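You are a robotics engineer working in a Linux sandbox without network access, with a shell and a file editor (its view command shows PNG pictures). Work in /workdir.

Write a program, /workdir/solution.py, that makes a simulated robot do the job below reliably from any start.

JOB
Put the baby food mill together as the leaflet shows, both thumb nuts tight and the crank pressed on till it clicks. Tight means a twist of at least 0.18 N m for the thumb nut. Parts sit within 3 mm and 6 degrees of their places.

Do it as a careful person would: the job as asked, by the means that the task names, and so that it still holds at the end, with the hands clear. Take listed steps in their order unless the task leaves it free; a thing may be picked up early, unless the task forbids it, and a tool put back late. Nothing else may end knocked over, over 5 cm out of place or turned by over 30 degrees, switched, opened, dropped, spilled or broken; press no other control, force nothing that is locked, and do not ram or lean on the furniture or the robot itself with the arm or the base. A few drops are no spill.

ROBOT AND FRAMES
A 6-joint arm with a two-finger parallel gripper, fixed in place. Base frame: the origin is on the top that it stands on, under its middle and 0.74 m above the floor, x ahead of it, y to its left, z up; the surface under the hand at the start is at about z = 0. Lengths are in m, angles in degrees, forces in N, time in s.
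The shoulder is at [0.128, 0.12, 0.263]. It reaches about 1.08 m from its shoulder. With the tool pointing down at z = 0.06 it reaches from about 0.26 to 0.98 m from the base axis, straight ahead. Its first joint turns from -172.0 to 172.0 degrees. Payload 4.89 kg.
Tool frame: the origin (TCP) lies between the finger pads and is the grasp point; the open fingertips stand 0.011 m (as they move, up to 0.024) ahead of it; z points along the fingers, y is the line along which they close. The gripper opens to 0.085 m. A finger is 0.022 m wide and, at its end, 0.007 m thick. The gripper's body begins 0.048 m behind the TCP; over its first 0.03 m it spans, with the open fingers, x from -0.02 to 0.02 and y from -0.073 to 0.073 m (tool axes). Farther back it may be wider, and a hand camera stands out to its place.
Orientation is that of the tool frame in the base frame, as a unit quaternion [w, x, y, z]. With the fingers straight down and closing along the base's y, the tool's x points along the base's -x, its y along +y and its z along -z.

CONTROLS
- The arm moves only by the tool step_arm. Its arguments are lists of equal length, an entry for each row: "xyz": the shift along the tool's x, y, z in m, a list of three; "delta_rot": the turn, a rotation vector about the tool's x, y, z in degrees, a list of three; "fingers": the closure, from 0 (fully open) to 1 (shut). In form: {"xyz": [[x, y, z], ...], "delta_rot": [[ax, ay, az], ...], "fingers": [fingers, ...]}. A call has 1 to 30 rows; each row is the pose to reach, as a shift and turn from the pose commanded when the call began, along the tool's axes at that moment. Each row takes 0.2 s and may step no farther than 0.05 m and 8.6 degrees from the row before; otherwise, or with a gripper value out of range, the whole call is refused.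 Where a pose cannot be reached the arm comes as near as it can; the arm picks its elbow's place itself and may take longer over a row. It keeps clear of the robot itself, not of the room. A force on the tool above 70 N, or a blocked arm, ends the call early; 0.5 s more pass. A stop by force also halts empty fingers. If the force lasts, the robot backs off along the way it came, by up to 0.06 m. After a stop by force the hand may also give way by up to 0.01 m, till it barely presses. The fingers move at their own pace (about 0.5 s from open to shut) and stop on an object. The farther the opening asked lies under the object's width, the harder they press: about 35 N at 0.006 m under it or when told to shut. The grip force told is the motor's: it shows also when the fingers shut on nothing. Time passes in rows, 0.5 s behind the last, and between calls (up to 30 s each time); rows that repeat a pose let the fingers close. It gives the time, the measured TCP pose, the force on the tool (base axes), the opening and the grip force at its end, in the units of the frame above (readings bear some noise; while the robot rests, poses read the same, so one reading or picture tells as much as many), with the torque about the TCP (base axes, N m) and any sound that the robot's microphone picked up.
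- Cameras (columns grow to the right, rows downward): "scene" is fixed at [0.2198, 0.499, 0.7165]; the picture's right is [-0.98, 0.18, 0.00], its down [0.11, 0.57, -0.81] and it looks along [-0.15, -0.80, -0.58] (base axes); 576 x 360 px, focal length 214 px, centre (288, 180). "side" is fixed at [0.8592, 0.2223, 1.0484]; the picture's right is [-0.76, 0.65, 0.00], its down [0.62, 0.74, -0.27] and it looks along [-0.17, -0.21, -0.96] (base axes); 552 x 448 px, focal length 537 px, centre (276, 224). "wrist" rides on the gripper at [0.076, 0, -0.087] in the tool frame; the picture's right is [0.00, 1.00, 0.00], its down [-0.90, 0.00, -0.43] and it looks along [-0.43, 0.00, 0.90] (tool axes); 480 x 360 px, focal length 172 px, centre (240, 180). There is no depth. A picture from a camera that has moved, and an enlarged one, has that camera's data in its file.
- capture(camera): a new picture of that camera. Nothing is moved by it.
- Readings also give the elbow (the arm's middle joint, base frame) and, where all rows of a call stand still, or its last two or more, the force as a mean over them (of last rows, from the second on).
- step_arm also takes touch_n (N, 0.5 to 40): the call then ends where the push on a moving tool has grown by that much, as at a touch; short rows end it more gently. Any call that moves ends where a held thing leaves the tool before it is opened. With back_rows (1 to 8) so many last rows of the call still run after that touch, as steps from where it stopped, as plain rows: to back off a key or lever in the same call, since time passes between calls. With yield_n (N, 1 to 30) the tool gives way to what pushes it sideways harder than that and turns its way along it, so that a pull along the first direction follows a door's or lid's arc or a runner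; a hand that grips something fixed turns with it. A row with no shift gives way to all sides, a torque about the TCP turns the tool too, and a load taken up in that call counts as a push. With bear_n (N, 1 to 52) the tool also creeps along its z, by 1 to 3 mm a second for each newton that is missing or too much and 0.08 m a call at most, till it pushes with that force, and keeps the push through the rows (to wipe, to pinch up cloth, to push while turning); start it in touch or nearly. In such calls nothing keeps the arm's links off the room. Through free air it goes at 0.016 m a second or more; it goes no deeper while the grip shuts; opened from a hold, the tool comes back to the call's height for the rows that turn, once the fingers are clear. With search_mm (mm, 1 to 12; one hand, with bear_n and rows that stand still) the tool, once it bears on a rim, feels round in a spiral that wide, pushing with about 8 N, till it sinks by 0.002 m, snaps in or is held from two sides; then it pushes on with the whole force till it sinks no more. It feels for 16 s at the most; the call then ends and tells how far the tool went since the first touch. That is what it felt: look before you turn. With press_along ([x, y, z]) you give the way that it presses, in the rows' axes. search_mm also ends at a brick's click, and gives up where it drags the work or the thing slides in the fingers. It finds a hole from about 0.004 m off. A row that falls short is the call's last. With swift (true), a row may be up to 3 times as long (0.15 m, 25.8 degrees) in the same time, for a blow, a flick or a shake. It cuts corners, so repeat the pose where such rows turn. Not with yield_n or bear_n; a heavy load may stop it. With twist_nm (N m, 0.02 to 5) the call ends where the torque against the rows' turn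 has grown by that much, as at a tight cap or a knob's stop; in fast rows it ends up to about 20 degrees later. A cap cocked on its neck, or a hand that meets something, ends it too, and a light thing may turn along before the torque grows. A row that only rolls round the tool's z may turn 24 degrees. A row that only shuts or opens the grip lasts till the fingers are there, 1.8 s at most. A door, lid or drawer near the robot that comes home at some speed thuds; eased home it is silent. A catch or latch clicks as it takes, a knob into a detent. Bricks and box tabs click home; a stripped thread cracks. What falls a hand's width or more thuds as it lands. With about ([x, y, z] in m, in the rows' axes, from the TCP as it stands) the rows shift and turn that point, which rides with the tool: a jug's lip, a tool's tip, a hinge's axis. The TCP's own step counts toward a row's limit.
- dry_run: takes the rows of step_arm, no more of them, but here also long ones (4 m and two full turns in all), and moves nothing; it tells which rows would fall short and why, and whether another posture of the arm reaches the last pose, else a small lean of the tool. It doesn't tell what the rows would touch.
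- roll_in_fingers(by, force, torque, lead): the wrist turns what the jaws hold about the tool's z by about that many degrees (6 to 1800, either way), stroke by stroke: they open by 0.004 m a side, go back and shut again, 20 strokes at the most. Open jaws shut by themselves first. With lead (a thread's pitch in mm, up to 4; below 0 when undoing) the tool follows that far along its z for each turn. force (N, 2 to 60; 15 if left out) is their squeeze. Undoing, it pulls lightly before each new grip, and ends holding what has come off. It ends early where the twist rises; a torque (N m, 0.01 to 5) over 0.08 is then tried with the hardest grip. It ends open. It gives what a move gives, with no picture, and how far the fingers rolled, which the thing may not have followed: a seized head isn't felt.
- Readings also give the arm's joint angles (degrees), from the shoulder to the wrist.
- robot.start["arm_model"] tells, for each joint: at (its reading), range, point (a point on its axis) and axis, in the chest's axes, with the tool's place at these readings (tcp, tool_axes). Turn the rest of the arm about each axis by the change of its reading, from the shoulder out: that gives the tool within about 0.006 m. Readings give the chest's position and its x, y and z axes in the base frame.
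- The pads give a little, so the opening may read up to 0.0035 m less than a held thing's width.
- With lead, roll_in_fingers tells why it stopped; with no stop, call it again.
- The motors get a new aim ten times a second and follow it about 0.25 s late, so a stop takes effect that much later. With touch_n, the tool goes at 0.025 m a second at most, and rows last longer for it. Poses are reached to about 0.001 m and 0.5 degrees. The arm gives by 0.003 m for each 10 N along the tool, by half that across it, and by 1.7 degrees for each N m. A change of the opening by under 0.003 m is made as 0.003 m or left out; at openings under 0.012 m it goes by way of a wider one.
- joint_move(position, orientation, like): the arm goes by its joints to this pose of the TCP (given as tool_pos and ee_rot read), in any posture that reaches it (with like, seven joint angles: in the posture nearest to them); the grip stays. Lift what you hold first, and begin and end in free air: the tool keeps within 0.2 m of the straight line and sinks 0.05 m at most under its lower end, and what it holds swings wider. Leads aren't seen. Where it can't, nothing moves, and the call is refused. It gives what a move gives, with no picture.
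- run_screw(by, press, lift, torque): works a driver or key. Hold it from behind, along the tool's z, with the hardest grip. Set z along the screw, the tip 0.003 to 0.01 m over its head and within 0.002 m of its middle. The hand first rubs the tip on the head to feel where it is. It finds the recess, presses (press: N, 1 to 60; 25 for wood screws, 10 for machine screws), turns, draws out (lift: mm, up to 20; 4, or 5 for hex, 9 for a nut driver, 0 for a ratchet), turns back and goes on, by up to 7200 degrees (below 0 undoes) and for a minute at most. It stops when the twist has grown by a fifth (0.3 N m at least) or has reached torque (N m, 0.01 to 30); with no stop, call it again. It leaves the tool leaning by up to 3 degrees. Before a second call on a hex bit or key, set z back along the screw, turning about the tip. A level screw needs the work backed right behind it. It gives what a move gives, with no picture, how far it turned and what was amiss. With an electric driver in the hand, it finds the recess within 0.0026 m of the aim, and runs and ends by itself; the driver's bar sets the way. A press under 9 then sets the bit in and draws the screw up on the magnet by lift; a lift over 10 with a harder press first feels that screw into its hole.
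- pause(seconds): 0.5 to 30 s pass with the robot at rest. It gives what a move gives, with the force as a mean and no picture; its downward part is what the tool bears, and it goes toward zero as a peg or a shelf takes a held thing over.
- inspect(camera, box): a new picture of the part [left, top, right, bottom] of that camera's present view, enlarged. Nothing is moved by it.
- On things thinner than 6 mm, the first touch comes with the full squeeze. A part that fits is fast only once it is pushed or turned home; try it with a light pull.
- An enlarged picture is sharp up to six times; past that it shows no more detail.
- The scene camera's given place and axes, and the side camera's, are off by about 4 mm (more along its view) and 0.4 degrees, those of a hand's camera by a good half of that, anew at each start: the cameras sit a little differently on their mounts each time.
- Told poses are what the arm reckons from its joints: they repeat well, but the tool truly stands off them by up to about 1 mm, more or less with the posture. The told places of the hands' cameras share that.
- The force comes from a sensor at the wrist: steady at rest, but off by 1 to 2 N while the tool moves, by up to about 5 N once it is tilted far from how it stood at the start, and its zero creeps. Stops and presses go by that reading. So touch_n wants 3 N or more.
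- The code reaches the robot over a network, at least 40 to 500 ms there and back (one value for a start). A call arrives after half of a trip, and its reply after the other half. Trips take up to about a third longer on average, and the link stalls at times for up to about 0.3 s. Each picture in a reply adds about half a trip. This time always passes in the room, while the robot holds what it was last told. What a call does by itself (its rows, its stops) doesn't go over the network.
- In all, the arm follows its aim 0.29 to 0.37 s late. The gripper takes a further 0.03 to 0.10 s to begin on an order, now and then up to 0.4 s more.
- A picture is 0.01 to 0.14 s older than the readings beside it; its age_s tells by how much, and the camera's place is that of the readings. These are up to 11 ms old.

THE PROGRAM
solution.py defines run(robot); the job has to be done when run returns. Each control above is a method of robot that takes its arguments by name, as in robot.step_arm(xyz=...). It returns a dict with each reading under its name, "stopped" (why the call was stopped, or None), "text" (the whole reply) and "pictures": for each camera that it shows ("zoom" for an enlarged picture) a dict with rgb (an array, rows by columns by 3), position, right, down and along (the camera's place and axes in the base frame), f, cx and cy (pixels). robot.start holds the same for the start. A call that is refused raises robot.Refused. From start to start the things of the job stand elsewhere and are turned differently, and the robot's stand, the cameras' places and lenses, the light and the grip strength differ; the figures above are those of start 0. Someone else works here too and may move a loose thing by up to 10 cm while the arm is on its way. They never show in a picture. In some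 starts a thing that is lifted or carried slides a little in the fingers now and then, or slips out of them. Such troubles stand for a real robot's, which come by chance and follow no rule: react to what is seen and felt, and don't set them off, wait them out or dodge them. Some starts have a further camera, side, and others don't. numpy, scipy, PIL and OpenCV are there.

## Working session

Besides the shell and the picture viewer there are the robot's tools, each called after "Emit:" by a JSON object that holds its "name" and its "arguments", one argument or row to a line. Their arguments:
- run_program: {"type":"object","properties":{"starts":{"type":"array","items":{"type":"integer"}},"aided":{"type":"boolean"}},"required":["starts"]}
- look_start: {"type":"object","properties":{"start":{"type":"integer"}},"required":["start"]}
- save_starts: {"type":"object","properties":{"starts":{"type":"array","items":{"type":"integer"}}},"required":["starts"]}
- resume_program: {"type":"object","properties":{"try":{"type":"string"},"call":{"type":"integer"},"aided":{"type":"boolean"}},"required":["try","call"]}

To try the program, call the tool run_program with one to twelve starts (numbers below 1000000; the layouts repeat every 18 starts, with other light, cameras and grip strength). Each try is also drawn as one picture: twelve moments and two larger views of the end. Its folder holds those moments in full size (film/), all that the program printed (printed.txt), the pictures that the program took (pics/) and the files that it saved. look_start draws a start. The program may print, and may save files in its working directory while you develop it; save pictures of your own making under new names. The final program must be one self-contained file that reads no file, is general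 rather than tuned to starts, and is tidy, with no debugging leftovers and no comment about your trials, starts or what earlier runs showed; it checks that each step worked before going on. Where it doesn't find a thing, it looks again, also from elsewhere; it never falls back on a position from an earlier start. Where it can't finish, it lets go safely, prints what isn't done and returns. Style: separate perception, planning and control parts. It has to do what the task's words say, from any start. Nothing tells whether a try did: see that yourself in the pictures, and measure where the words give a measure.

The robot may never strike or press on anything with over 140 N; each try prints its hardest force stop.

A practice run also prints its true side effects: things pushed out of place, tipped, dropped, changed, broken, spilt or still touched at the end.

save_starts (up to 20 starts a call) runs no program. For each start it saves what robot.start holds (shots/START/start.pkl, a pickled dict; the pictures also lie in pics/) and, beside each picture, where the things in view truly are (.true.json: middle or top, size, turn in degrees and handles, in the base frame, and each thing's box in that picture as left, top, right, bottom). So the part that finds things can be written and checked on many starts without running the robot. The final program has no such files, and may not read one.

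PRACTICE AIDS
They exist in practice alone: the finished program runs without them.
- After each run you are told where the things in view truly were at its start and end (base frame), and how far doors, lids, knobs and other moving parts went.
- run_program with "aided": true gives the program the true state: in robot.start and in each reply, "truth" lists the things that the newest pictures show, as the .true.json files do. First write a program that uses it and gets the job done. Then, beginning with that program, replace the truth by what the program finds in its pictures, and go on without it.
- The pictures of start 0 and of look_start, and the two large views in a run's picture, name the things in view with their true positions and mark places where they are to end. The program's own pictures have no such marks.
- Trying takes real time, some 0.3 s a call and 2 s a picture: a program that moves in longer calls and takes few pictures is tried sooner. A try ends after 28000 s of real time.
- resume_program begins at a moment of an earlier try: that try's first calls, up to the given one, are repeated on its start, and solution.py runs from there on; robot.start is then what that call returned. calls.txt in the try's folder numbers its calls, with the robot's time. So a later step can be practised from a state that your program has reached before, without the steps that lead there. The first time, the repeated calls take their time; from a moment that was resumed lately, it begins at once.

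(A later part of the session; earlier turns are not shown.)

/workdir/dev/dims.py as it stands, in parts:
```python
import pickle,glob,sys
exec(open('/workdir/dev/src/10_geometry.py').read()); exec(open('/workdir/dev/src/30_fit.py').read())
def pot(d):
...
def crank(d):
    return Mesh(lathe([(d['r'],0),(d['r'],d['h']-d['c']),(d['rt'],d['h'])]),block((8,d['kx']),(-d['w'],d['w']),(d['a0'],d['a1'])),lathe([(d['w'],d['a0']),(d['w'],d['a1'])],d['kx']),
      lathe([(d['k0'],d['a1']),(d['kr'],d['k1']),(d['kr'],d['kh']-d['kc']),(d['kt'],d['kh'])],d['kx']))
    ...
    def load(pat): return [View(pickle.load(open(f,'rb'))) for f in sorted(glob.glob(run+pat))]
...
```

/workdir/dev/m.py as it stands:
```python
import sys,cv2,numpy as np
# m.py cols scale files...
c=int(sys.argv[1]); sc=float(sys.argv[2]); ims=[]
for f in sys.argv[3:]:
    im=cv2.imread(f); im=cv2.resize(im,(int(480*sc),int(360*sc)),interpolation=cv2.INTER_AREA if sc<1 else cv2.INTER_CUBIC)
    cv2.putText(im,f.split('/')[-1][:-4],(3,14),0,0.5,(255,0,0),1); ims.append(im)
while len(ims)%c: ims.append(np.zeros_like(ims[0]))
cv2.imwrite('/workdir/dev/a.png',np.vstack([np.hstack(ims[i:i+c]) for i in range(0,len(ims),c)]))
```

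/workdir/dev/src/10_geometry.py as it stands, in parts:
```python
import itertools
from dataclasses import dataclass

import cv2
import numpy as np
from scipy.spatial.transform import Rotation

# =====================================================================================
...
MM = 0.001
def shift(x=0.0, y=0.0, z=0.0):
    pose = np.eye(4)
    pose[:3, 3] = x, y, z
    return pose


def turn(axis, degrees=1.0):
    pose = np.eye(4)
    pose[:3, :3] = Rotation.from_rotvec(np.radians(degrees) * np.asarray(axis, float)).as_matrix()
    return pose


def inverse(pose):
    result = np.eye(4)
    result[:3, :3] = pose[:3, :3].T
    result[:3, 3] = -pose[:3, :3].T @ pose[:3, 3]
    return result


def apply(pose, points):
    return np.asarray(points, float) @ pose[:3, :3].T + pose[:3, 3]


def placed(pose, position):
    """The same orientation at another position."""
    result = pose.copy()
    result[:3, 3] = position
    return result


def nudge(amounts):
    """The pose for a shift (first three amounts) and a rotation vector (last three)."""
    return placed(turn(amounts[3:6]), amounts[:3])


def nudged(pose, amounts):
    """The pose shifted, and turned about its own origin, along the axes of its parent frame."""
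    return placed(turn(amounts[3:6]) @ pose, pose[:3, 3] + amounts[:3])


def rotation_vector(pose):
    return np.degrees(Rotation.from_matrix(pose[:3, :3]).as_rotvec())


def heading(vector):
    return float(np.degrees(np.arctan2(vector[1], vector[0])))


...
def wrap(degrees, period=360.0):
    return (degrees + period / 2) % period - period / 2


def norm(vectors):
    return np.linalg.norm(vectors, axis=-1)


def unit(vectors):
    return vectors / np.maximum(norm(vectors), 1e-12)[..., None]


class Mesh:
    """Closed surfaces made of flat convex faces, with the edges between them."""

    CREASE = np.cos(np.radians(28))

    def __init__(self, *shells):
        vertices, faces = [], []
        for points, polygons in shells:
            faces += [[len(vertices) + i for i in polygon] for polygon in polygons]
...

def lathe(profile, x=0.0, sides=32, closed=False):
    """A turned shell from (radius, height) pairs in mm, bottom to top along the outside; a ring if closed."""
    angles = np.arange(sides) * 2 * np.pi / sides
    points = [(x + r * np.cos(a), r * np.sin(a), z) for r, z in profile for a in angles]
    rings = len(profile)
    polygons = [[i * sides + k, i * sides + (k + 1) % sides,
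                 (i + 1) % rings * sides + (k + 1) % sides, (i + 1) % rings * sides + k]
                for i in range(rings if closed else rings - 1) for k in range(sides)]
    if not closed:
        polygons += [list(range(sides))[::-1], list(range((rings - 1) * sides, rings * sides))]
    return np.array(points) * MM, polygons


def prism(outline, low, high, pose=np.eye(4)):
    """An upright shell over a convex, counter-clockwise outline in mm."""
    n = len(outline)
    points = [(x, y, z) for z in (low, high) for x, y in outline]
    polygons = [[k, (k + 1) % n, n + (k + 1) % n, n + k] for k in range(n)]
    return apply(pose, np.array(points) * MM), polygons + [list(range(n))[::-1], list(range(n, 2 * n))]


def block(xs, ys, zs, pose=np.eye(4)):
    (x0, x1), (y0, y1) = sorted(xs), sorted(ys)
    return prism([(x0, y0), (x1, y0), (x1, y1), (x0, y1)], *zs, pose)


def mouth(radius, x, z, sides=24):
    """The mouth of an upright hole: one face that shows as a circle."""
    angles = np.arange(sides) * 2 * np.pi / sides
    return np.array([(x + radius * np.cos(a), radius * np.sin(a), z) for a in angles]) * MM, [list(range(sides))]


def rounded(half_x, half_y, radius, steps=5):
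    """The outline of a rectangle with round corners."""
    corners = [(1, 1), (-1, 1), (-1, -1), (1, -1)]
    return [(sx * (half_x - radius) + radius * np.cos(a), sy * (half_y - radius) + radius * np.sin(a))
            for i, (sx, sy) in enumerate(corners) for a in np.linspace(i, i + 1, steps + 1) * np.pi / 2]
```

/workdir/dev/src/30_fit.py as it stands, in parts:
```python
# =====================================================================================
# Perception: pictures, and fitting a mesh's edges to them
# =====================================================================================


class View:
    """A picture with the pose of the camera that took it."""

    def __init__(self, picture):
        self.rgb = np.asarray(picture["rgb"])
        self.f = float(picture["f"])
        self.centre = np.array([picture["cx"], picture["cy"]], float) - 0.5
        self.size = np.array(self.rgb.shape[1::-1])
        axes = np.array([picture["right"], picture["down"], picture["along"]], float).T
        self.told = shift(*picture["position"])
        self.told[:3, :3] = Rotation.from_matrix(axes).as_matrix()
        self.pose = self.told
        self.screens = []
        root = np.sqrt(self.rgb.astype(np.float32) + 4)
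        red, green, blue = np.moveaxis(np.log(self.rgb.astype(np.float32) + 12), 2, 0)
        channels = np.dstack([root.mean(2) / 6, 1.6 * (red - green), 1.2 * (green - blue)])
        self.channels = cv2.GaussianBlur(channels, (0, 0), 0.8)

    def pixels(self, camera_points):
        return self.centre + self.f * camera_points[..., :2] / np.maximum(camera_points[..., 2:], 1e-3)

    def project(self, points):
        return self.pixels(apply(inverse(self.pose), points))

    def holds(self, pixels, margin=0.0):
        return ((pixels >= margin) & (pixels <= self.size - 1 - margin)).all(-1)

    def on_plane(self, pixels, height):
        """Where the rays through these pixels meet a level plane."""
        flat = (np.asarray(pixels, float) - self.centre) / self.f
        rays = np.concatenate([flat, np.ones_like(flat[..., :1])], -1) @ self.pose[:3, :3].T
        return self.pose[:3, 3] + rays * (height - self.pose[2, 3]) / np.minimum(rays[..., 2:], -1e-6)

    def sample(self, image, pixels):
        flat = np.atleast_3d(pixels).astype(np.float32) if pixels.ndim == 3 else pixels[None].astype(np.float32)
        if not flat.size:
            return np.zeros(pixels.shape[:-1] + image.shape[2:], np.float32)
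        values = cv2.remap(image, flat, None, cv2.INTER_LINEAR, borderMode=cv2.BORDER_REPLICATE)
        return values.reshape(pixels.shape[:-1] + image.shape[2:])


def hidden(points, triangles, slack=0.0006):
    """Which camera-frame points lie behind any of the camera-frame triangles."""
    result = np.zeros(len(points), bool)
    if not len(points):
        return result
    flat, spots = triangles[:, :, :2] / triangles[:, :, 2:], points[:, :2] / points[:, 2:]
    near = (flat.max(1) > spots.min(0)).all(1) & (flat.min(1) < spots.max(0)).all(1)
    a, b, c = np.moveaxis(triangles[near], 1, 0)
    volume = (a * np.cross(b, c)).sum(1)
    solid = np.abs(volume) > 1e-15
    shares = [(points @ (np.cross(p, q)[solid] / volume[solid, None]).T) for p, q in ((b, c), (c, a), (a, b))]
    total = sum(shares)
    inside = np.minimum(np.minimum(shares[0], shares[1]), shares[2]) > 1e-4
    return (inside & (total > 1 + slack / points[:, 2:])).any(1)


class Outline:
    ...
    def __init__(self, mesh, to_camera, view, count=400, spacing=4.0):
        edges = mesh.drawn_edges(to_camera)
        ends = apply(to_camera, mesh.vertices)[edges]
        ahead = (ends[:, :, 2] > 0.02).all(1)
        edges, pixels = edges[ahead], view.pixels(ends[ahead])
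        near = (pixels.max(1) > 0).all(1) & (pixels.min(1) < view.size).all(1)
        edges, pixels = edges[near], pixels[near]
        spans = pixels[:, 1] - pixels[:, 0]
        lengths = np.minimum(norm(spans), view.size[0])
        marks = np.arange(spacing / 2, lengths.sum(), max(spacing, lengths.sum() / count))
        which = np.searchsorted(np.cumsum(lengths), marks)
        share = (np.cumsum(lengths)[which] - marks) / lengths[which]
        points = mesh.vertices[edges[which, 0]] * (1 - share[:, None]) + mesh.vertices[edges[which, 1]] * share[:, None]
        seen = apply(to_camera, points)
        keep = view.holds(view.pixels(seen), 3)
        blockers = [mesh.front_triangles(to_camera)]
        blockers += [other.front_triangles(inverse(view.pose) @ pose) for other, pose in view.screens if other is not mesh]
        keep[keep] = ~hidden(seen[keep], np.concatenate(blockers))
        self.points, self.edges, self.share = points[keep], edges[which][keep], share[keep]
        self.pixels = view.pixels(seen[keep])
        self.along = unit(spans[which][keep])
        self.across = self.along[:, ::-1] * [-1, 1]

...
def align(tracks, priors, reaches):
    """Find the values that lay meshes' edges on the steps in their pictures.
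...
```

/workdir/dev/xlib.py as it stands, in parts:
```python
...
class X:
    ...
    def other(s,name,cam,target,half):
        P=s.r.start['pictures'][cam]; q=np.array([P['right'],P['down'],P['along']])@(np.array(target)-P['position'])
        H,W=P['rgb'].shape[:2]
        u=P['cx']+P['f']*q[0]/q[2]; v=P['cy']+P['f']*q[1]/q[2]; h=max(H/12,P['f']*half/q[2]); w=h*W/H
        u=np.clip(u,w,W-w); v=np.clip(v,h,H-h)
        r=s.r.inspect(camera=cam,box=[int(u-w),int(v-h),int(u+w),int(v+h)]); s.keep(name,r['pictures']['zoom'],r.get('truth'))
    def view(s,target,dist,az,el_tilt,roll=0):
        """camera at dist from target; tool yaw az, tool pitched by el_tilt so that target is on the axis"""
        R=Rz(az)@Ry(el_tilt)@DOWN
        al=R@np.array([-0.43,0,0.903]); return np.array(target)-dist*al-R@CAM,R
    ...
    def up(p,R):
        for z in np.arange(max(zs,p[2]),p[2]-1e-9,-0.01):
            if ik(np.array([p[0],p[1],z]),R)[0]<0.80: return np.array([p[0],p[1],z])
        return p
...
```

```bash
cd /workdir/dev
python - <<'E'
s=open('src/10_geometry.py').read()
s=s.replace('''import itertools
from dataclasses import dataclass

import cv2
import numpy as np
from scipy.spatial.transform import Rotation
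''','''"""Puts a baby food mill together: hopper, sieve disc, paddle, sleeve, bridge bar, two thumb nuts and crank.

The parts are found with the wrist camera, by their colours and by fitting their edges to its pictures.
"""
import itertools
from dataclasses import dataclass
from functools import cached_property

import cv2
import numpy as np
from scipy.spatial import cKDTree
from scipy.spatial.transform import Rotation
''')
s=s.replace('''def nudged(pose, amounts):
    """The pose shifted, and turned about its own origin, along the axes of its parent frame."""
    return placed(turn(amounts[3:6]) @ pose, pose[:3, 3] + amounts[:3])


''','')
s=s.replace('''def heading(vector):''','''def between(a, b, share):
    """The pose that lies this share of the straight way from a to b."""
    return placed(a @ turn(rotation_vector(inverse(a) @ b), share), a[:3, 3] + share * (b[:3, 3] - a[:3, 3]))


def strides(a, b, length, angle):
    """How many strides of that length and angle lie between two poses."""
    return max(norm(b[:3, 3] - a[:3, 3]) / length, norm(rotation_vector(inverse(a) @ b)) / angle)


def heading(vector):''')
a=s.index('class Mesh:'); b=s.index('def lathe(')
s=s[:a]+'''def ramp(values, low, high):
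    return np.clip((values - low) / (high - low), 0, 1)


class Mesh:
    """Closed shells made of flat convex faces, each shell in one colour, with the edges between the faces."""

    CREASE = np.cos(np.radians(28))

    def __init__(self, *coloured):
        self.shells = [(colour, shell) for colour, *shells in coloured for shell in shells]
        vertices, faces, colours = [], [], []
        for colour, (points, polygons) in self.shells:
            faces += [[len(vertices) + i for i in polygon] for polygon in polygons]
            colours += [colour] * len(polygons)
            vertices += list(points)
        self.vertices = points = np.array(vertices, float)
        self.normals = unit(np.array([np.cross(points[face], np.roll(points[face], -1, 0)).sum(0) for face in faces]))
        self.anchors = points[[face[0] for face in faces]]
        fans = np.array([(face[0], face[k], face[k + 1], i)
                         for i, face in enumerate(faces) for k in range(1, len(face) - 1)])
        self.triangles, self.owners = fans[:, :3], fans[:, 3]
        self.colours = np.array(colours)[self.owners]
        sides = {}
        for i, face in enumerate(faces):
            for a, b in zip(face, face[1:] + face[:1]):
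                sides.setdefault((min(a, b), max(a, b)), []).append(i)
        self.edges = np.array(list(sides))
        self.flanks = np.array([(pair[0], pair[-1]) for pair in sides.values()])
        bend = (self.normals[self.flanks[:, 0]] * self.normals[self.flanks[:, 1]]).sum(1)
        self.creased = (bend < self.CREASE) | (self.flanks[:, 0] == self.flanks[:, 1])

    def joined(self, other, pose):
        """This mesh with another one fixed to it at a pose."""
        moved = [(colour, (apply(pose, points), polygons)) for colour, (points, polygons) in other.shells]
        return Mesh(*self.shells, *moved)

    def facing(self, to_camera):
        eye = inverse(to_camera)[:3, 3]
        return ((eye - self.anchors) * self.normals).sum(1) > 0

    def drawn_edges(self, to_camera):
        """The edges that a line drawing from this side would hold, hidden ones included."""
        front = self.facing(to_camera)[self.flanks]
        return self.edges[(front[:, 0] != front[:, 1]) | (front[:, 0] & self.creased)]

    def front_triangles(self, to_camera):
        """The camera-frame corners and the colours of the triangles that face a camera."""
        front = self.facing(to_camera)[self.owners]
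        return apply(to_camera, self.vertices)[self.triangles[front]], self.colours[front]

    def scatter(self, spacing):
        """Points spread over the surface, with the triangles that they lie on."""
        corners = self.vertices[self.triangles]
        areas = norm(np.cross(corners[:, 1] - corners[:, 0], corners[:, 2] - corners[:, 0])) / 2
        chance = np.random.default_rng(0)
        which = chance.choice(len(areas), int(8 * areas.sum() / spacing ** 2), p=areas / areas.sum())
        points = (corners[which] * chance.dirichlet(np.ones(3), len(which))[:, :, None]).sum(1)
        keep = np.unique(np.round(points / spacing), axis=0, return_index=True)[1]
        return points[keep], which[keep]


'''+s[b:]
open('src/10_geometry.py','w').write(s)
E
cp src/30_fit.py old_fit.py
cat > src/20_parts.py <<'E'

# =====================================================================================
# Models: the hand, the parts of the mill, and the leaflet's steps
# =====================================================================================

PALE, GREEN, ORANGE, DARK = range(4)
DOWN = turn(Y, 180)
FULL_GAP = 0.085
SPARE_GAP = 0.014
STUD_X = 82


def camera_mount():
    """The wrist camera's design pose in the tool frame."""
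    cos, sin = np.cos(np.radians(25.5)), np.sin(np.radians(25.5))
    return np.array([[0, -cos, -sin, 0.0757], [1, 0, 0, 0], [0, -sin, cos, -0.0864], [0, 0, 0, 1]])


MOUNT = camera_mount()
OPEN_PADS = Mesh((DARK, *[block((-10.92, 10.92), (side * near, side * far), (-25.93, 7.92))
                          for side in (-1, 1) for near, far in ((42.62, 44.14), (44.14, 49.23))]))


def fingertip(gap):
    """How far the fingertips stand ahead of the TCP at this opening."""
    return np.sqrt(0.0575 ** 2 - (gap / 2 - 0.0057) ** 2) - 0.033


def finger_spans(gap):
    """The x, y and z spans in mm, in the tool frame, of boxes round the pads and the links that carry them."""
    inner, tip = gap / 2 / MM, fingertip(gap) / MM
    one = [((-11, 11), (inner, inner + 7.5), (tip - 38, tip)),
           ((-14, 14), (inner + 2, inner + 15), (tip - 45, tip - 28)),
           ((-20, 20), (inner, inner + 32), (tip - 70, tip - 42))]
    return one + [(xs, (-ys[1], -ys[0]), zs) for xs, ys, zs in one]


BODY_SPANS = [((-20, 20), (-73, 73), (-78, -48)), ((-42, 42), (-73, 73), (-160, -70)),
              ((40, 105), (-32, 32), (-130, -68))]


def hand_mesh(gap):
    """What the wrist camera sees of the hand."""
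    palm = [((-36, 36), (-40, 40), (-100, -66)), ((-20, 20), (-80, 80), (-100, -55))]
    return Mesh((DARK, *[block(*spans) for spans in finger_spans(gap) + palm]))


@dataclass(eq=False)
class Grasp:
    """The tool's pose in a part's frame, the width between the pads, and how much it is to be avoided."""

    tool: np.ndarray
    width: float
    cost: float


def grasps_from_above(tip, width, yaws, pitches=(0, 10, -10, 20, -20), lean=0):
    """Grasps across y with the fingertips down at a point (mm), turned by each yaw about the part's axis."""
    width *= MM
    return [Grasp(turn(Z, yaw) @ shift(*np.array(tip) * MM) @ turn(X, lean) @ DOWN @ turn(Z, flip)
                  @ shift(z=-0.011 * abs(np.sin(np.radians(pitch)))) @ turn(Y, pitch) @ shift(z=-fingertip(width)),
                  width, abs(pitch) / 10)
            for yaw in yaws for flip in (0, 180) for pitch in pitches]


def grasps_aslant(middle, width, reach, yaws, slants=(30, 45, 60, 75, 90)):
    """Grasps across y round a point (mm), slanted from the part's axis; they serve to stand a lying part up."""
    width *= MM
    result = []
    for yaw, slant, flip in itertools.product(yaws, slants, (0, 180)):
        cos, sin = np.cos(np.radians(slant)), np.sin(np.radians(slant))
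        depth = (reach * MM - 0.005 * cos) / sin
        frame = shift(*np.array(middle) * MM) @ turn(Z, yaw) @ DOWN @ turn(Y, slant)
        result.append(Grasp(frame @ shift(0.006 if cos > 0.1 else 0, 0, depth - fingertip(width)) @ turn(Z, flip),
                            width, 3 + abs(slant - 45) / 15))
    return result


@dataclass(eq=False)
class Kind:
    """A kind of thing: its shape, the turn after which it looks the same (0 if round), and how to take it."""

    name: str
    mesh: Mesh
    period: float
    grasps: tuple = ()
    tumbles: tuple = ()

    @cached_property
    def size(self):
        return float(np.ptp(self.mesh.vertices, axis=0).max())

    @cached_property
    def middle(self):
        return (self.mesh.vertices.min(0) + self.mesh.vertices.max(0)) / 2

    @cached_property
    def cloud(self):
        """Points that stand for its surface when clearances are reckoned."""
        spacing = float(np.clip(self.size / 30, 0.004, 0.012))
        corners = np.unique(np.round(self.mesh.vertices / spacing * 2), axis=0, return_index=True)[1]
        return np.concatenate([self.mesh.scatter(spacing)[0], self.mesh.vertices[corners]])

    @cached_property
    def rests(self):
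        """The poses in which it can stand or lie on a level top with its middle over the origin, upright first."""
        turned = [(pose, apply(pose, self.mesh.vertices)) for pose in (np.eye(4), *self.tumbles)]
        return [placed(pose, [*-apply(pose, self.middle)[:2], -points[:, 2].min()]) for pose, points in turned]


@dataclass(eq=False)
class Thing:
    kind: Kind
    pose: np.ndarray

    @property
    def middle(self):
        return apply(self.pose, self.kind.middle)

    @property
    def cloud(self):
        return apply(self.pose, self.kind.cloud)


ANY_YAW = tuple(range(0, 360, 15))
HALF_YAWS = ANY_YAW[:12]

LEAFLET = Kind("leaflet", Mesh((
    PALE, block((-210.5, 210.5), (0, 300), (-3, 0), shift(0, -0.0965, 0.004) @ turn(X, 59.7)),
    block((-205, 205), (-90, 96.5), (0, 3)))), 360)

POT = Kind("pot", Mesh((
    PALE, prism(rounded(100, 75, 38.5), 0, 11.2),
    lathe([(58.8, 11.2), (58.8, 65.5), (55, 65.5), (55, 11.2)], sides=48, closed=True),
    *[lathe([(9.3, 11.2), (9.3, 112)], x, 24) for x in (-STUD_X, STUD_X)],
    *[lathe([(3, 112), (3, 140.5), (2, 142)], x, 16) for x in (-STUD_X, STUD_X)])), 180)

HOPPER = Kind("hopper", Mesh(
    (GREEN, lathe([(38, 0), (48, 0), (48, 14), (66.4, 65), (63.6, 65), (45, 14), (45, 3), (38, 3)], 0, 48, True),
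     *[block((side * 65, side * 102), (-13, 13), (53, 65)) for side in (-1, 1)],
     *[mouth(3.5, x, 65) for x in (-STUD_X, STUD_X)])), 180,
    grasps_from_above((0, 58, 46), 2.7, [base + yaw for base in (0, 180) for yaw in range(-45, 46, 15)],
                      (0, 10, -10), lean=-20))

DISC = Kind("sieve disc", Mesh((
    PALE, lathe([(44, 0), (44, 2)], sides=48), lathe([(6, 2), (6, 16.4), (4.5, 18)], sides=24))), 0,
    grasps_from_above((0, 0, 4), 12, HALF_YAWS))

PADDLE = Kind("paddle", Mesh((
    PALE, lathe([(11, 0), (11, 30)], sides=24), lathe([(4, 30), (4, 84.5), (2.2, 88)], sides=16),
    *[block((8.7, 37.2), (-18, 18), (-2, 2), turn(Z, yaw) @ shift(z=0.013) @ turn(X, -35)) for yaw in (0, 180)])), 180,
    grasps_from_above((0, 0, 56), 8, HALF_YAWS))

SLEEVE = Kind("sleeve", Mesh((ORANGE, lathe([(9.5, 0), (9.5, 29)]), mouth(4.3, 0, 29))), 0,
              grasps_from_above((0, 0, 12), 19, HALF_YAWS))

BAR = Kind("bridge bar", Mesh((
    PALE, block((-100, 100), (-12, 12), (0, 8)), mouth(4.5, 0, 8), *[mouth(3.5, x, 8) for x in (-STUD_X, STUD_X)])), 180,
    grasps_from_above((0, 0, 1.8), 24, [0], (0, 8, -8, 16, -16)))

NUT = Kind("thumb nut", Mesh((
    GREEN, lathe([(8, 0), (8, 5)], sides=24), lathe([(13.8, 5), (13.8, 14.8), (12.8, 16)]), mouth(3.25, 0, 16))), 0,
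    grasps_from_above((0, 0, 3.5), 28, HALF_YAWS))

CRANK = Kind("crank", Mesh(
    (ORANGE, lathe([(11, 0), (11, 18), (9, 20)]), block((8, 49), (-8, 8), (1, 7.5)), lathe([(8, 1), (8, 7.5)], 49, 24)),
    (PALE, lathe([(5.8, 7.5), (10.5, 16), (10.5, 37.5), (8.5, 40)], 49))), 360,
    grasps_from_above((0, 0, 4), 22, [0]) + grasps_aslant((49, 0, 28), 21, 8.5, (90, -90)),
    (turn(X, 90), turn(X, -90)))


@dataclass(eq=False)
class Step:
    """One part's place in the pot's frame (mm), with the rises from there at which it meets its guide and is clear."""

    name: str
    kind: Kind
    seat: tuple
    entry: float
    clear: float
    yaws: tuple
    guide: Kind = POT


STEPS = (
    Step("hopper on the studs", HOPPER, (0, 0, 59), 0.030, 0.095, (0, 180)),
    Step("sieve disc in the hopper", DISC, (0, 0, 62), 0.011, 0.090, ANY_YAW, HOPPER),
    Step("paddle on the disc's peg", PADDLE, (0, 0, 64), 0.016, 0.088, (0, 180), DISC),
    Step("sleeve on the shaft", SLEEVE, (0, 0, 94), 0.058, 0.080, ANY_YAW, PADDLE),
    Step("bridge bar on the studs", BAR, (0, 0, 124), 0.028, 0.050, (0, 180)),
    Step("first thumb nut tight", NUT, (STUD_X, 0, 132), 0.010, 0.035, ANY_YAW),
    Step("second thumb nut tight", NUT, (-STUD_X, 0, 132), 0.010, 0.035, ANY_YAW),
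    Step("crank pressed on", CRANK, (0, 0, 137), 0.015, 0.040, (0, 180), PADDLE),
)
E
python - <<'E'
s=open('/workdir/dev/src/30_fit.py').read()
a=s.index('class View:'); b=s.index('def hidden(')
s=s[:a]+'''class View:
    """A picture with the pose of its camera, and the things that may hide others in it (its screens)."""

    def __init__(self, picture, correction):
        rgb = np.asarray(picture["rgb"], np.float32)
        self.f = float(picture["f"])
        self.centre = np.array([picture["cx"], picture["cy"]], float) - 0.5
        self.size = np.array(rgb.shape[1::-1])
        axes = np.array([picture["right"], picture["down"], picture["along"]], float).T
        told = shift(*picture["position"])
        told[:3, :3] = Rotation.from_matrix(axes).as_matrix()
        self.tool = told @ inverse(MOUNT)
        self.pose = told @ correction
        self.screens = []
        red, green, blue = np.moveaxis(np.log(rgb + 12), 2, 0)
        self.brightness = cv2.GaussianBlur(rgb.mean(2), (0, 0), 0.8)
        self.chroma = cv2.GaussianBlur(np.dstack([red - green, green - blue]), (0, 0), 0.8)
        shade = cv2.GaussianBlur(np.sqrt(rgb + 4).mean(2) / 6, (0, 0), 0.8)
        self.channels = np.dstack([shade, self.chroma * np.float32([1.6, 1.2])])
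        self.colours = None
        self.covers = {}

    def pixels(self, camera_points):
        return self.centre + self.f * camera_points[..., :2] / np.maximum(camera_points[..., 2:], 1e-3)

    def project(self, points):
        return self.pixels(apply(inverse(self.pose), points))

    def holds(self, pixels, margin=0.0):
        return ((pixels >= margin) & (pixels <= self.size - 1 - margin)).all(-1)

    def sample(self, image, pixels):
        return cv2.remap(image, pixels.astype(np.float32), None, cv2.INTER_LINEAR, borderMode=cv2.BORDER_REPLICATE)

    def paint(self, mesh, pose):
        """An image with the mesh's colours where it shows, and -1 elsewhere."""
        canvas = np.full(self.size[::-1], -1, np.int8)
        corners, colours = mesh.front_triangles(inverse(self.pose) @ pose)
        for i in np.argsort(-norm(corners.mean(1))):
            polygon = corners[i] if corners[i, :, 2].min() > NEAR else ahead_of_camera(corners[i])
            if len(polygon):
                cv2.fillConvexPoly(canvas, np.round(self.pixels(polygon) * 8).astype(np.int32), int(colours[i]), shift=3)
        return canvas

    def uncovered(self):
        """The pixels that none of the screens covers."""
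        free = np.ones(self.size[::-1], bool)
        for mesh, pose in self.screens:
            key = id(mesh), pose.tobytes()
            if key not in self.covers:
                self.covers[key] = cv2.dilate(np.uint8(self.paint(mesh, pose) >= 0), np.ones((5, 5))) > 0
            free &= ~self.covers[key]
        return free


def ahead_of_camera(polygon):
    """The part of a camera-frame polygon that lies ahead of the camera."""
    result = []
    for a, b in zip(polygon, np.roll(polygon, -1, 0)):
        if a[2] > NEAR:
            result.append(a)
        if (a[2] > NEAR) != (b[2] > NEAR):
            result.append(a + (b - a) * (NEAR - a[2]) / (b[2] - a[2]))
    return np.array(result)


'''+s[b:]
s=s.replace('''# =====================================================================================


class View''','''# =====================================================================================

NEAR = 0.005


class View''')
s=s.replace('''    result = np.zeros(len(points), bool)
    if not len(points):
        return result
    flat,''','''    if not len(points):
        return np.zeros(0, bool)
    triangles = triangles[(triangles[:, :, 2] > NEAR).all(1)]
    flat,''')
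s=s.replace('''        blockers = [mesh.front_triangles(to_camera)]
        blockers += [other.front_triangles(inverse(view.pose) @ pose) for other, pose in view.screens if other is not mesh]
''','''        blockers = [mesh.front_triangles(to_camera)[0]]
        blockers += [other.front_triangles(inverse(view.pose) @ pose)[0] for other, pose in view.screens]
''')
s=s.replace('''        self.points, self.edges, self.share = points[keep], edges[which][keep], share[keep]
''','''        self.points = points[keep]
''')
s+='''

def refine(mesh, pose, views, frame, priors, reaches):
    """The pose that fits the views best, moved along and about the axes of a frame; also the fit."""
    def moved(values):
        return frame @ nudge(values) @ inverse(frame) @ pose

    fit = align([(mesh, view, lambda values, eye=inverse(view.pose): eye @ moved(values)) for view in views],
                priors, reaches)
    return moved(fit.values), fit
'''
open('/workdir/dev/src/30_fit.py','w').write(s)
E
cat > src/35_find.py <<'E'

# =====================================================================================
# Perception: finding things by their colours
# =====================================================================================


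def wood_chroma(view):
    """The chroma of the table's wood in a view, or None if too little of it shows."""
    warmth, yellowness = np.moveaxis(view.chroma, 2, 0)
    wood = (warmth > 0.08) & (warmth < 0.45) & (yellowness > 0.2) & (yellowness < 0.7) & (view.brightness > 60)
    return np.median(view.chroma[wood], 0) if wood.mean() > 0.15 else None


def colour_shares(view, wood):
    """For each pixel, how pale, green and orange it is beside the wood, and how unlike the wood at all."""
    redder, yellower = np.moveaxis(view.chroma - wood, 2, 0)
    lit = ramp(view.brightness, 20, 40)
    orange = ramp(redder, 0.08, 0.18)
    green = ramp(-redder, 0.10, 0.22) * ramp(yellower, -0.14, -0.06)
    pale = ramp(-yellower, 0.06, 0.14) * (1 - orange)
    shares = np.dstack([pale, green, orange]) * lit[:, :, None]
    return np.dstack([shares, np.maximum(shares.max(2), 1 - lit)]).astype(np.float32)


def likeness(view, kind, pose):
    """How well a thing's colours fill its shape and stop at its border (up to 1), and how much of it shows."""
    canvas, free = view.paint(kind.mesh, pose), view.uncovered()
    body = canvas >= 0
    shown = view.holds(view.project(apply(pose, kind.cloud))).mean() * (body & free).sum() / max(body.sum(), 1)
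    distance = cv2.distanceTransform(np.uint8(~body), cv2.DIST_L2, 3)
    width = np.clip(0.006 * view.f / norm(pose[:3, 3] - view.pose[:3, 3]), 3, 14)
    border = (distance > 1) & (distance <= 1 + width) & free
    if shown < 0.1 or not border.any():
        return 0.0, shown
    filled = [view.colours[(canvas == colour) & free, colour].mean() for colour in np.unique(canvas[body & free])]
    return float(np.mean(filled) - view.colours[border, 3].mean()), shown


class Stencil:
    """Points on the top of a resting thing and round it, to be laid over a view at many places at once."""

    def __init__(self, kind, rest, count=60):
        spacing = kind.size / 40
        points, triangles = kind.mesh.scatter(spacing)
        points = apply(rest, points)
        to_camera = inverse(shift(z=5) @ DOWN)
        top = kind.mesh.normals[kind.mesh.owners[triangles]] @ rest[2, :3] > 0.3
        top[top] = ~hidden(apply(to_camera, points[top]), kind.mesh.front_triangles(to_camera @ rest)[0])
        points, colours = points[top], kind.mesh.colours[triangles[top]]
        margin = max(0.007, 2.5 * spacing)
        chance = np.random.default_rng(0)
        around = chance.uniform(points.min(0) - 2 * margin, points.max(0) + 2 * margin, (60 * count, 3))
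        distance, nearest = cKDTree(points[:, :2]).query(around[:, :2])
        around[:, 2] = points[nearest, 2]
        self.around = around[np.abs(distance - margin) < 0.2 * margin][:count]
        chosen = chance.permutation(len(points))[:count]
        self.points, self.colours = points[chosen], colours[chosen]

    def scores(self, view, shares, spots, yaw):
        """The likeness at each spot; shares is the view's colour image, padded with an empty border."""
        def read(points, colours):
            pixels = view.project(spots[:, None] + apply(turn(Z, yaw), points))
            columns, rows = np.moveaxis(np.clip(np.round(pixels).astype(int) + 1, 0, view.size + 1), 2, 0)
            return shares[rows, columns, colours].mean(1)

        return read(self.points, self.colours) - read(self.around, 3)


def proposals(view, kind, centre, radius, count=4):
    """The likeliest poses, best first, of a thing resting within a radius of a point on a level top."""
    step = float(np.clip(kind.size / 25, 0.004, 0.015))
    line = np.arange(-radius, radius, step)
    spots = centre + np.array(np.meshgrid(line, line, [0.0])).reshape(3, -1).T
    spots = spots[norm(spots - centre) < radius]
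    shares = np.pad(view.colours * view.uncovered()[:, :, None], ((1, 1), (1, 1), (0, 0)))
    found = []
    for index, rest in enumerate(kind.rests):
        stencil = Stencil(kind, rest)
        coloured = cv2.dilate(shares[1:-1, 1:-1, np.unique(stencil.colours)].max(2), np.ones((3, 3))) > 0.5
        pixels = view.project(spots + [0, 0, np.median(stencil.points[:, 2])])
        inside = view.holds(pixels)
        slack = norm(stencil.points[:, :2]).min() * view.f / norm(spots[inside] - view.pose[:3, 3]) + 2
        away = cv2.distanceTransform(np.uint8(~coloured), cv2.DIST_L2, 3)
        near = spots[inside][away[pixels[inside, 1].astype(int), pixels[inside, 0].astype(int)] < slack]
        if not len(near):
            continue
        period = 360 if index else kind.period
        yaws = np.arange(0, period, 6 if kind.size > 0.1 else 15) if period else [0]
        scores = np.array([stencil.scores(view, shares, near, yaw) for yaw in yaws])
        for _ in range(count):
            turned, spot = np.unravel_index(scores.argmax(), scores.shape)
            if scores[turned, spot] < 0.15:
                break
            found.append(shift(*near[spot]) @ turn(Z, yaws[turned]) @ rest)
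            alike = np.abs(wrap(np.array(yaws) - yaws[turned], period or 360)) < 35
            scores[np.ix_(alike, norm(near - near[spot]) < max(0.012, kind.size / 5))] = -1
    scored = [(likeness(view, kind, pose), pose) for pose in found]
    scored = [(score, pose) for (score, shown), pose in scored if score > 0.2 and shown > 0.35]
    return [pose for _, pose in sorted(scored, key=lambda pair: -pair[0])[:count]]


def fit_resting(views, kind, pose, doubt):
    """Refine the pose of a thing that rests on a level top and is known to about the doubt (m)."""
    priors = [doubt, doubt, 0.0006, 0, 0, np.clip(np.degrees(2 * doubt / kind.size), 1, 12)]
    reaches = np.geomspace(1.5 * doubt, 0.001, 5 if doubt > 0.004 else 3)
    return refine(kind.mesh, pose, views, shift(*apply(pose, kind.middle)), priors, reaches)
E
cat > lib.py <<'E'
import glob,pickle,sys,time,os
for _f in sorted(glob.glob('/workdir/dev/src/*.py')): exec(compile(open(_f).read(),_f,'exec'))
np.set_printoptions(suppress=True,linewidth=200,precision=4)
E
cat > t_find.py <<'E'
from lib import *
cals=pickle.load(open('cals2.pkl','rb'))
K=dict(leaflet=LEAFLET,pot=POT,hopper=HOPPER,disc=DISC,bar=BAR,crank=CRANK,paddle=PADDLE,sleeve=SLEEVE,nut=NUT)
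name=sys.argv[1]
for run,cal in cals.items():
    T=pickle.load(open(run+'truth.pkl','rb')); P=pickle.load(open(run+name+'.pkl','rb'))
    v=View(P,nudge(cal)); v.colours=colour_shares(v,wood_chroma(v)); v.screens=[(hand_mesh(.085),v.tool)]
    out=[]; im=P['rgb'][:,:,::-1].copy()
    for n,k in K.items():
        for rep in range(2 if n=='nut' else 1):
            t0=time.time(); pr=proposals(v,k,v.pose[:3,3]*[1,1,0],.7); dt=time.time()-t0
            if not pr: out.append(f'{n[:3]} none'); continue
            pose,fit=fit_resting([v],k,pr[0],max(.006,k.size/25)); sc=likeness(v,k,pose); s2=likeness(v,k,pr[1])[0] if len(pr)>1 else 0
            e=min([norm(apply(pose,k.middle)[:2]-t['centre'][:2]) for t in T.get(n,[])]+[9])
            out.append(f'{n[:3]} {e*1e3:.0f}mm {sc[0]:.2f}/{s2:.2f} s{fit.support:.2f} {dt:.1f}s')
            v.screens.append((k.mesh,pose))
    print(run[-3:],' | '.join(out))
    cv2.imwrite(f'o/f{run[-3:-1]}.png',np.uint8(v.colours[:,:,[0,1,2]]*255*(.4+.6*v.uncovered()[:,:,None])*.7+im*.3))
E
python t_find.py first; python m.py 4 0.85 o/f[123]?.png
```

```text
18/ lea 144mm 0.48/0.27 s0.20 0.5s | pot 1mm 0.98/0.56 s0.79 0.8s | hop 1mm 0.90/0.67 s0.85 0.3s | dis 1mm 0.98/0.47 s0.91 0.1s | bar 2mm 0.89/0.60 s0.96 0.2s | cra 2mm 0.67/0.53 s0.73 6.2s | pad 2mm 0.82/0.65 s0.72 0.4s | sle 16mm 0.35/0.00 s0.70 0.1s | nut 1mm 0.73/0.63 s0.94 0.1s | nut 4mm 0.63/0.52 s0.93 0.1s
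19/ lea 151mm 0.41/0.35 s0.26 0.4s | pot 1mm 0.98/0.56 s0.84 0.7s | hop 2mm 0.72/0.70 s0.78 0.2s | dis 2mm 0.95/0.54 s0.97 0.1s | bar 1mm 0.98/0.65 s0.98 0.3s | cra 3mm 0.71/0.51 s0.80 7.3s | pad 2mm 0.76/0.57 s0.89 0.4s | sle 3mm 0.81/0.55 s0.82 0.1s | nut 137mm 0.90/0.81 s0.58 0.1s | nut 216mm 0.85/0.76 s1.00 0.1s
20/ lea 9000mm 0.39/0.23 s0.18 0.2s | pot none | hop 2mm 0.95/0.72 s0.87 0.2s | dis 1286mm 0.57/0.45 s0.46 0.1s | bar 1mm 0.96/0.64 s1.00 0.1s | cra 2mm 0.86/0.63 s0.76 5.5s | pad 3mm 0.84/0.43 s0.87 0.1s | sle 2mm 0.85/0.30 s0.82 0.1s | nut 2mm 0.84/0.63 s0.88 0.1s | nut 3mm 0.72/0.59 s0.79 0.1s
21/ lea 88mm 0.40/0.25 s0.14 0.5s | pot 2mm 0.97/0.56 s0.83 0.9s | hop 2mm 0.79/0.70 s0.72 0.2s | dis 1mm 0.98/0.46 s0.94 0.1s | bar 1mm 0.97/0.71 s0.98 0.5s | cra 2mm 0.77/0.52 s0.76 8.7s | pad 2mm 0.87/0.67 s0.81 0.9s | sle 7mm 0.53/0.00 s0.80 0.1s | nut 0mm 0.80/0.67 s0.89 0.1s | nut 1mm 0.68/0.59 s0.87 0.1s
22/ lea 192mm 0.33/0.28 s0.29 0.4s | pot 677mm 0.29/0.26 s0.19 0.7s | hop 1mm 0.95/0.71 s0.94 0.3s | dis 2mm 0.99/0.47 s0.97 0.1s | bar 2mm 0.98/0.60 s0.98 0.4s | cra 4mm 0.74/0.50 s0.58 7.5s | pad 3mm 0.83/0.66 s0.89 0.6s | sle 2mm 0.79/0.30 s0.80 0.1s | nut 4mm 0.81/0.74 s1.00 0.1s | nut 6mm 0.74/0.45 s1.00 0.1s
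23/ lea 283mm 0.27/0.23 s0.26 0.3s | pot none | hop 1mm 0.93/0.73 s0.94 0.4s | dis 1mm 0.95/0.47 s0.94 0.1s | bar 2mm 0.95/0.66 s0.93 0.3s | cra 177mm 0.63/0.48 s0.45 7.2s | pad 2mm 0.41/0.25 s0.81 0.4s | sle 182mm 0.34/0.25 s0.90 0.1s | nut 3mm 0.77/0.67 s1.00 0.1s | nut 7mm 0.63/0.59 s1.00 0.1s
24/ lea 26mm 0.54/0.32 s0.32 0.4s | pot 1mm 0.93/0.55 s0.85 0.9s | hop 1mm 0.92/0.75 s0.89 0.2s | dis 0mm 0.99/0.52 s1.00 0.2s | bar 2mm 0.87/0.53 s0.92 0.5s | cra 1mm 0.72/0.54 s0.88 6.9s | pad 3mm 0.75/0.61 s0.69 0.9s | sle 2mm 0.84/0.31 s0.75 0.1s | nut 2mm 0.79/0.68 s0.89 0.1s | nut 2mm 0.66/0.62 s0.92 0.1s
26/ lea 2mm 0.96/0.63 s1.00 0.6s | pot 1mm 0.93/0.53 s0.80 1.0s | hop 1mm 0.88/0.68 s0.85 0.2s | dis 1mm 0.92/0.55 s0.97 0.2s | bar 1mm 0.73/0.57 s0.92 0.5s | cra 2mm 0.70/0.43 s0.83 8.9s | pad 3mm 0.80/0.56 s0.84 1.0s | sle 4mm 0.74/0.31 s0.55 0.1s | nut 3mm 0.76/0.54 s0.90 0.1s | nut 5mm 0.55/0.52 s0.92 0.1s
28/ lea 9000mm 0.21/0.28 s0.28 0.2s | pot 2mm 0.96/0.55 s0.82 0.3s | hop 1mm 0.93/0.76 s0.93 0.2s | dis 1260mm 0.50/0.44 s0.43 0.1s | bar 3mm 0.92/0.63 s0.90 0.1s | cra 5mm 0.62/0.60 s0.66 5.9s | pad 2mm 0.49/0.46 s0.93 0.1s | sle 1154mm 0.37/0.00 s0.44 0.1s | nut 1mm 0.72/0.32 s0.95 0.1s | nut none
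29/ lea 5mm 0.87/0.54 s0.98 0.5s | pot 2mm 0.95/0.65 s0.81 0.9s | hop 2mm 0.92/0.72 s0.91 0.2s | dis 4mm 0.99/0.48 s1.00 0.1s | bar 2mm 0.95/0.64 s0.97 0.5s | cra 2mm 0.67/0.37 s0.87 6.2s | pad 6mm 0.71/0.26 s0.75 0.9s | sle 6mm 0.72/0.67 s0.83 0.1s | nut 3mm 0.73/0.69 s0.86 0.1s | nut 6mm 0.69/0.61 s0.86 0.1s
30/ lea 9000mm 0.25/0.26 s0.25 0.3s | pot 586mm 0.30/0.25 s0.17 0.4s | hop 2mm 0.83/0.73 s0.78 0.3s | dis 1mm 0.95/0.44 s0.95 0.1s | bar none | cra 208mm 0.50/0.48 s0.39 6.7s | pad 3mm 0.84/0.35 s0.84 0.3s | sle none | nut 3mm 0.77/0.67 s0.95 0.1s | nut 3mm 0.67/0.46 s0.87 0.1s
31/ lea 3mm 0.90/0.70 s0.98 0.5s | pot 2mm 0.94/0.55 s0.82 0.8s | hop 1mm 0.92/0.74 s0.90 0.2s | dis 1mm 0.99/0.45 s0.93 0.1s | bar 2mm 0.89/0.68 s0.93 0.5s | cra 1mm 0.76/0.41 s0.94 6.7s | pad 2mm 0.77/0.37 s0.80 0.9s | sle 2mm 0.80/0.27 s0.91 0.1s | nut 2mm 0.74/0.65 s0.94 0.1s | nut 5mm 0.63/0.57 s0.85 0.1s
33/ lea 65mm 0.57/0.41 s0.44 0.4s | pot 19mm 0.62/0.57 s0.34 0.8s | hop 3mm 0.84/0.58 s0.93 0.2s | dis 2mm 0.98/0.47 s0.97 0.1s | bar 2mm 0.75/0.60 s0.91 0.5s | cra 2mm 0.64/0.35 s0.83 6.6s | pad 2mm 0.69/0.39 s0.73 0.9s | sle 17mm 0.48/0.48 s0.85 0.1s | nut 2mm 0.73/0.62 s0.95 0.1s | nut 5mm 0.65/0.57 s1.00 0.1s
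```

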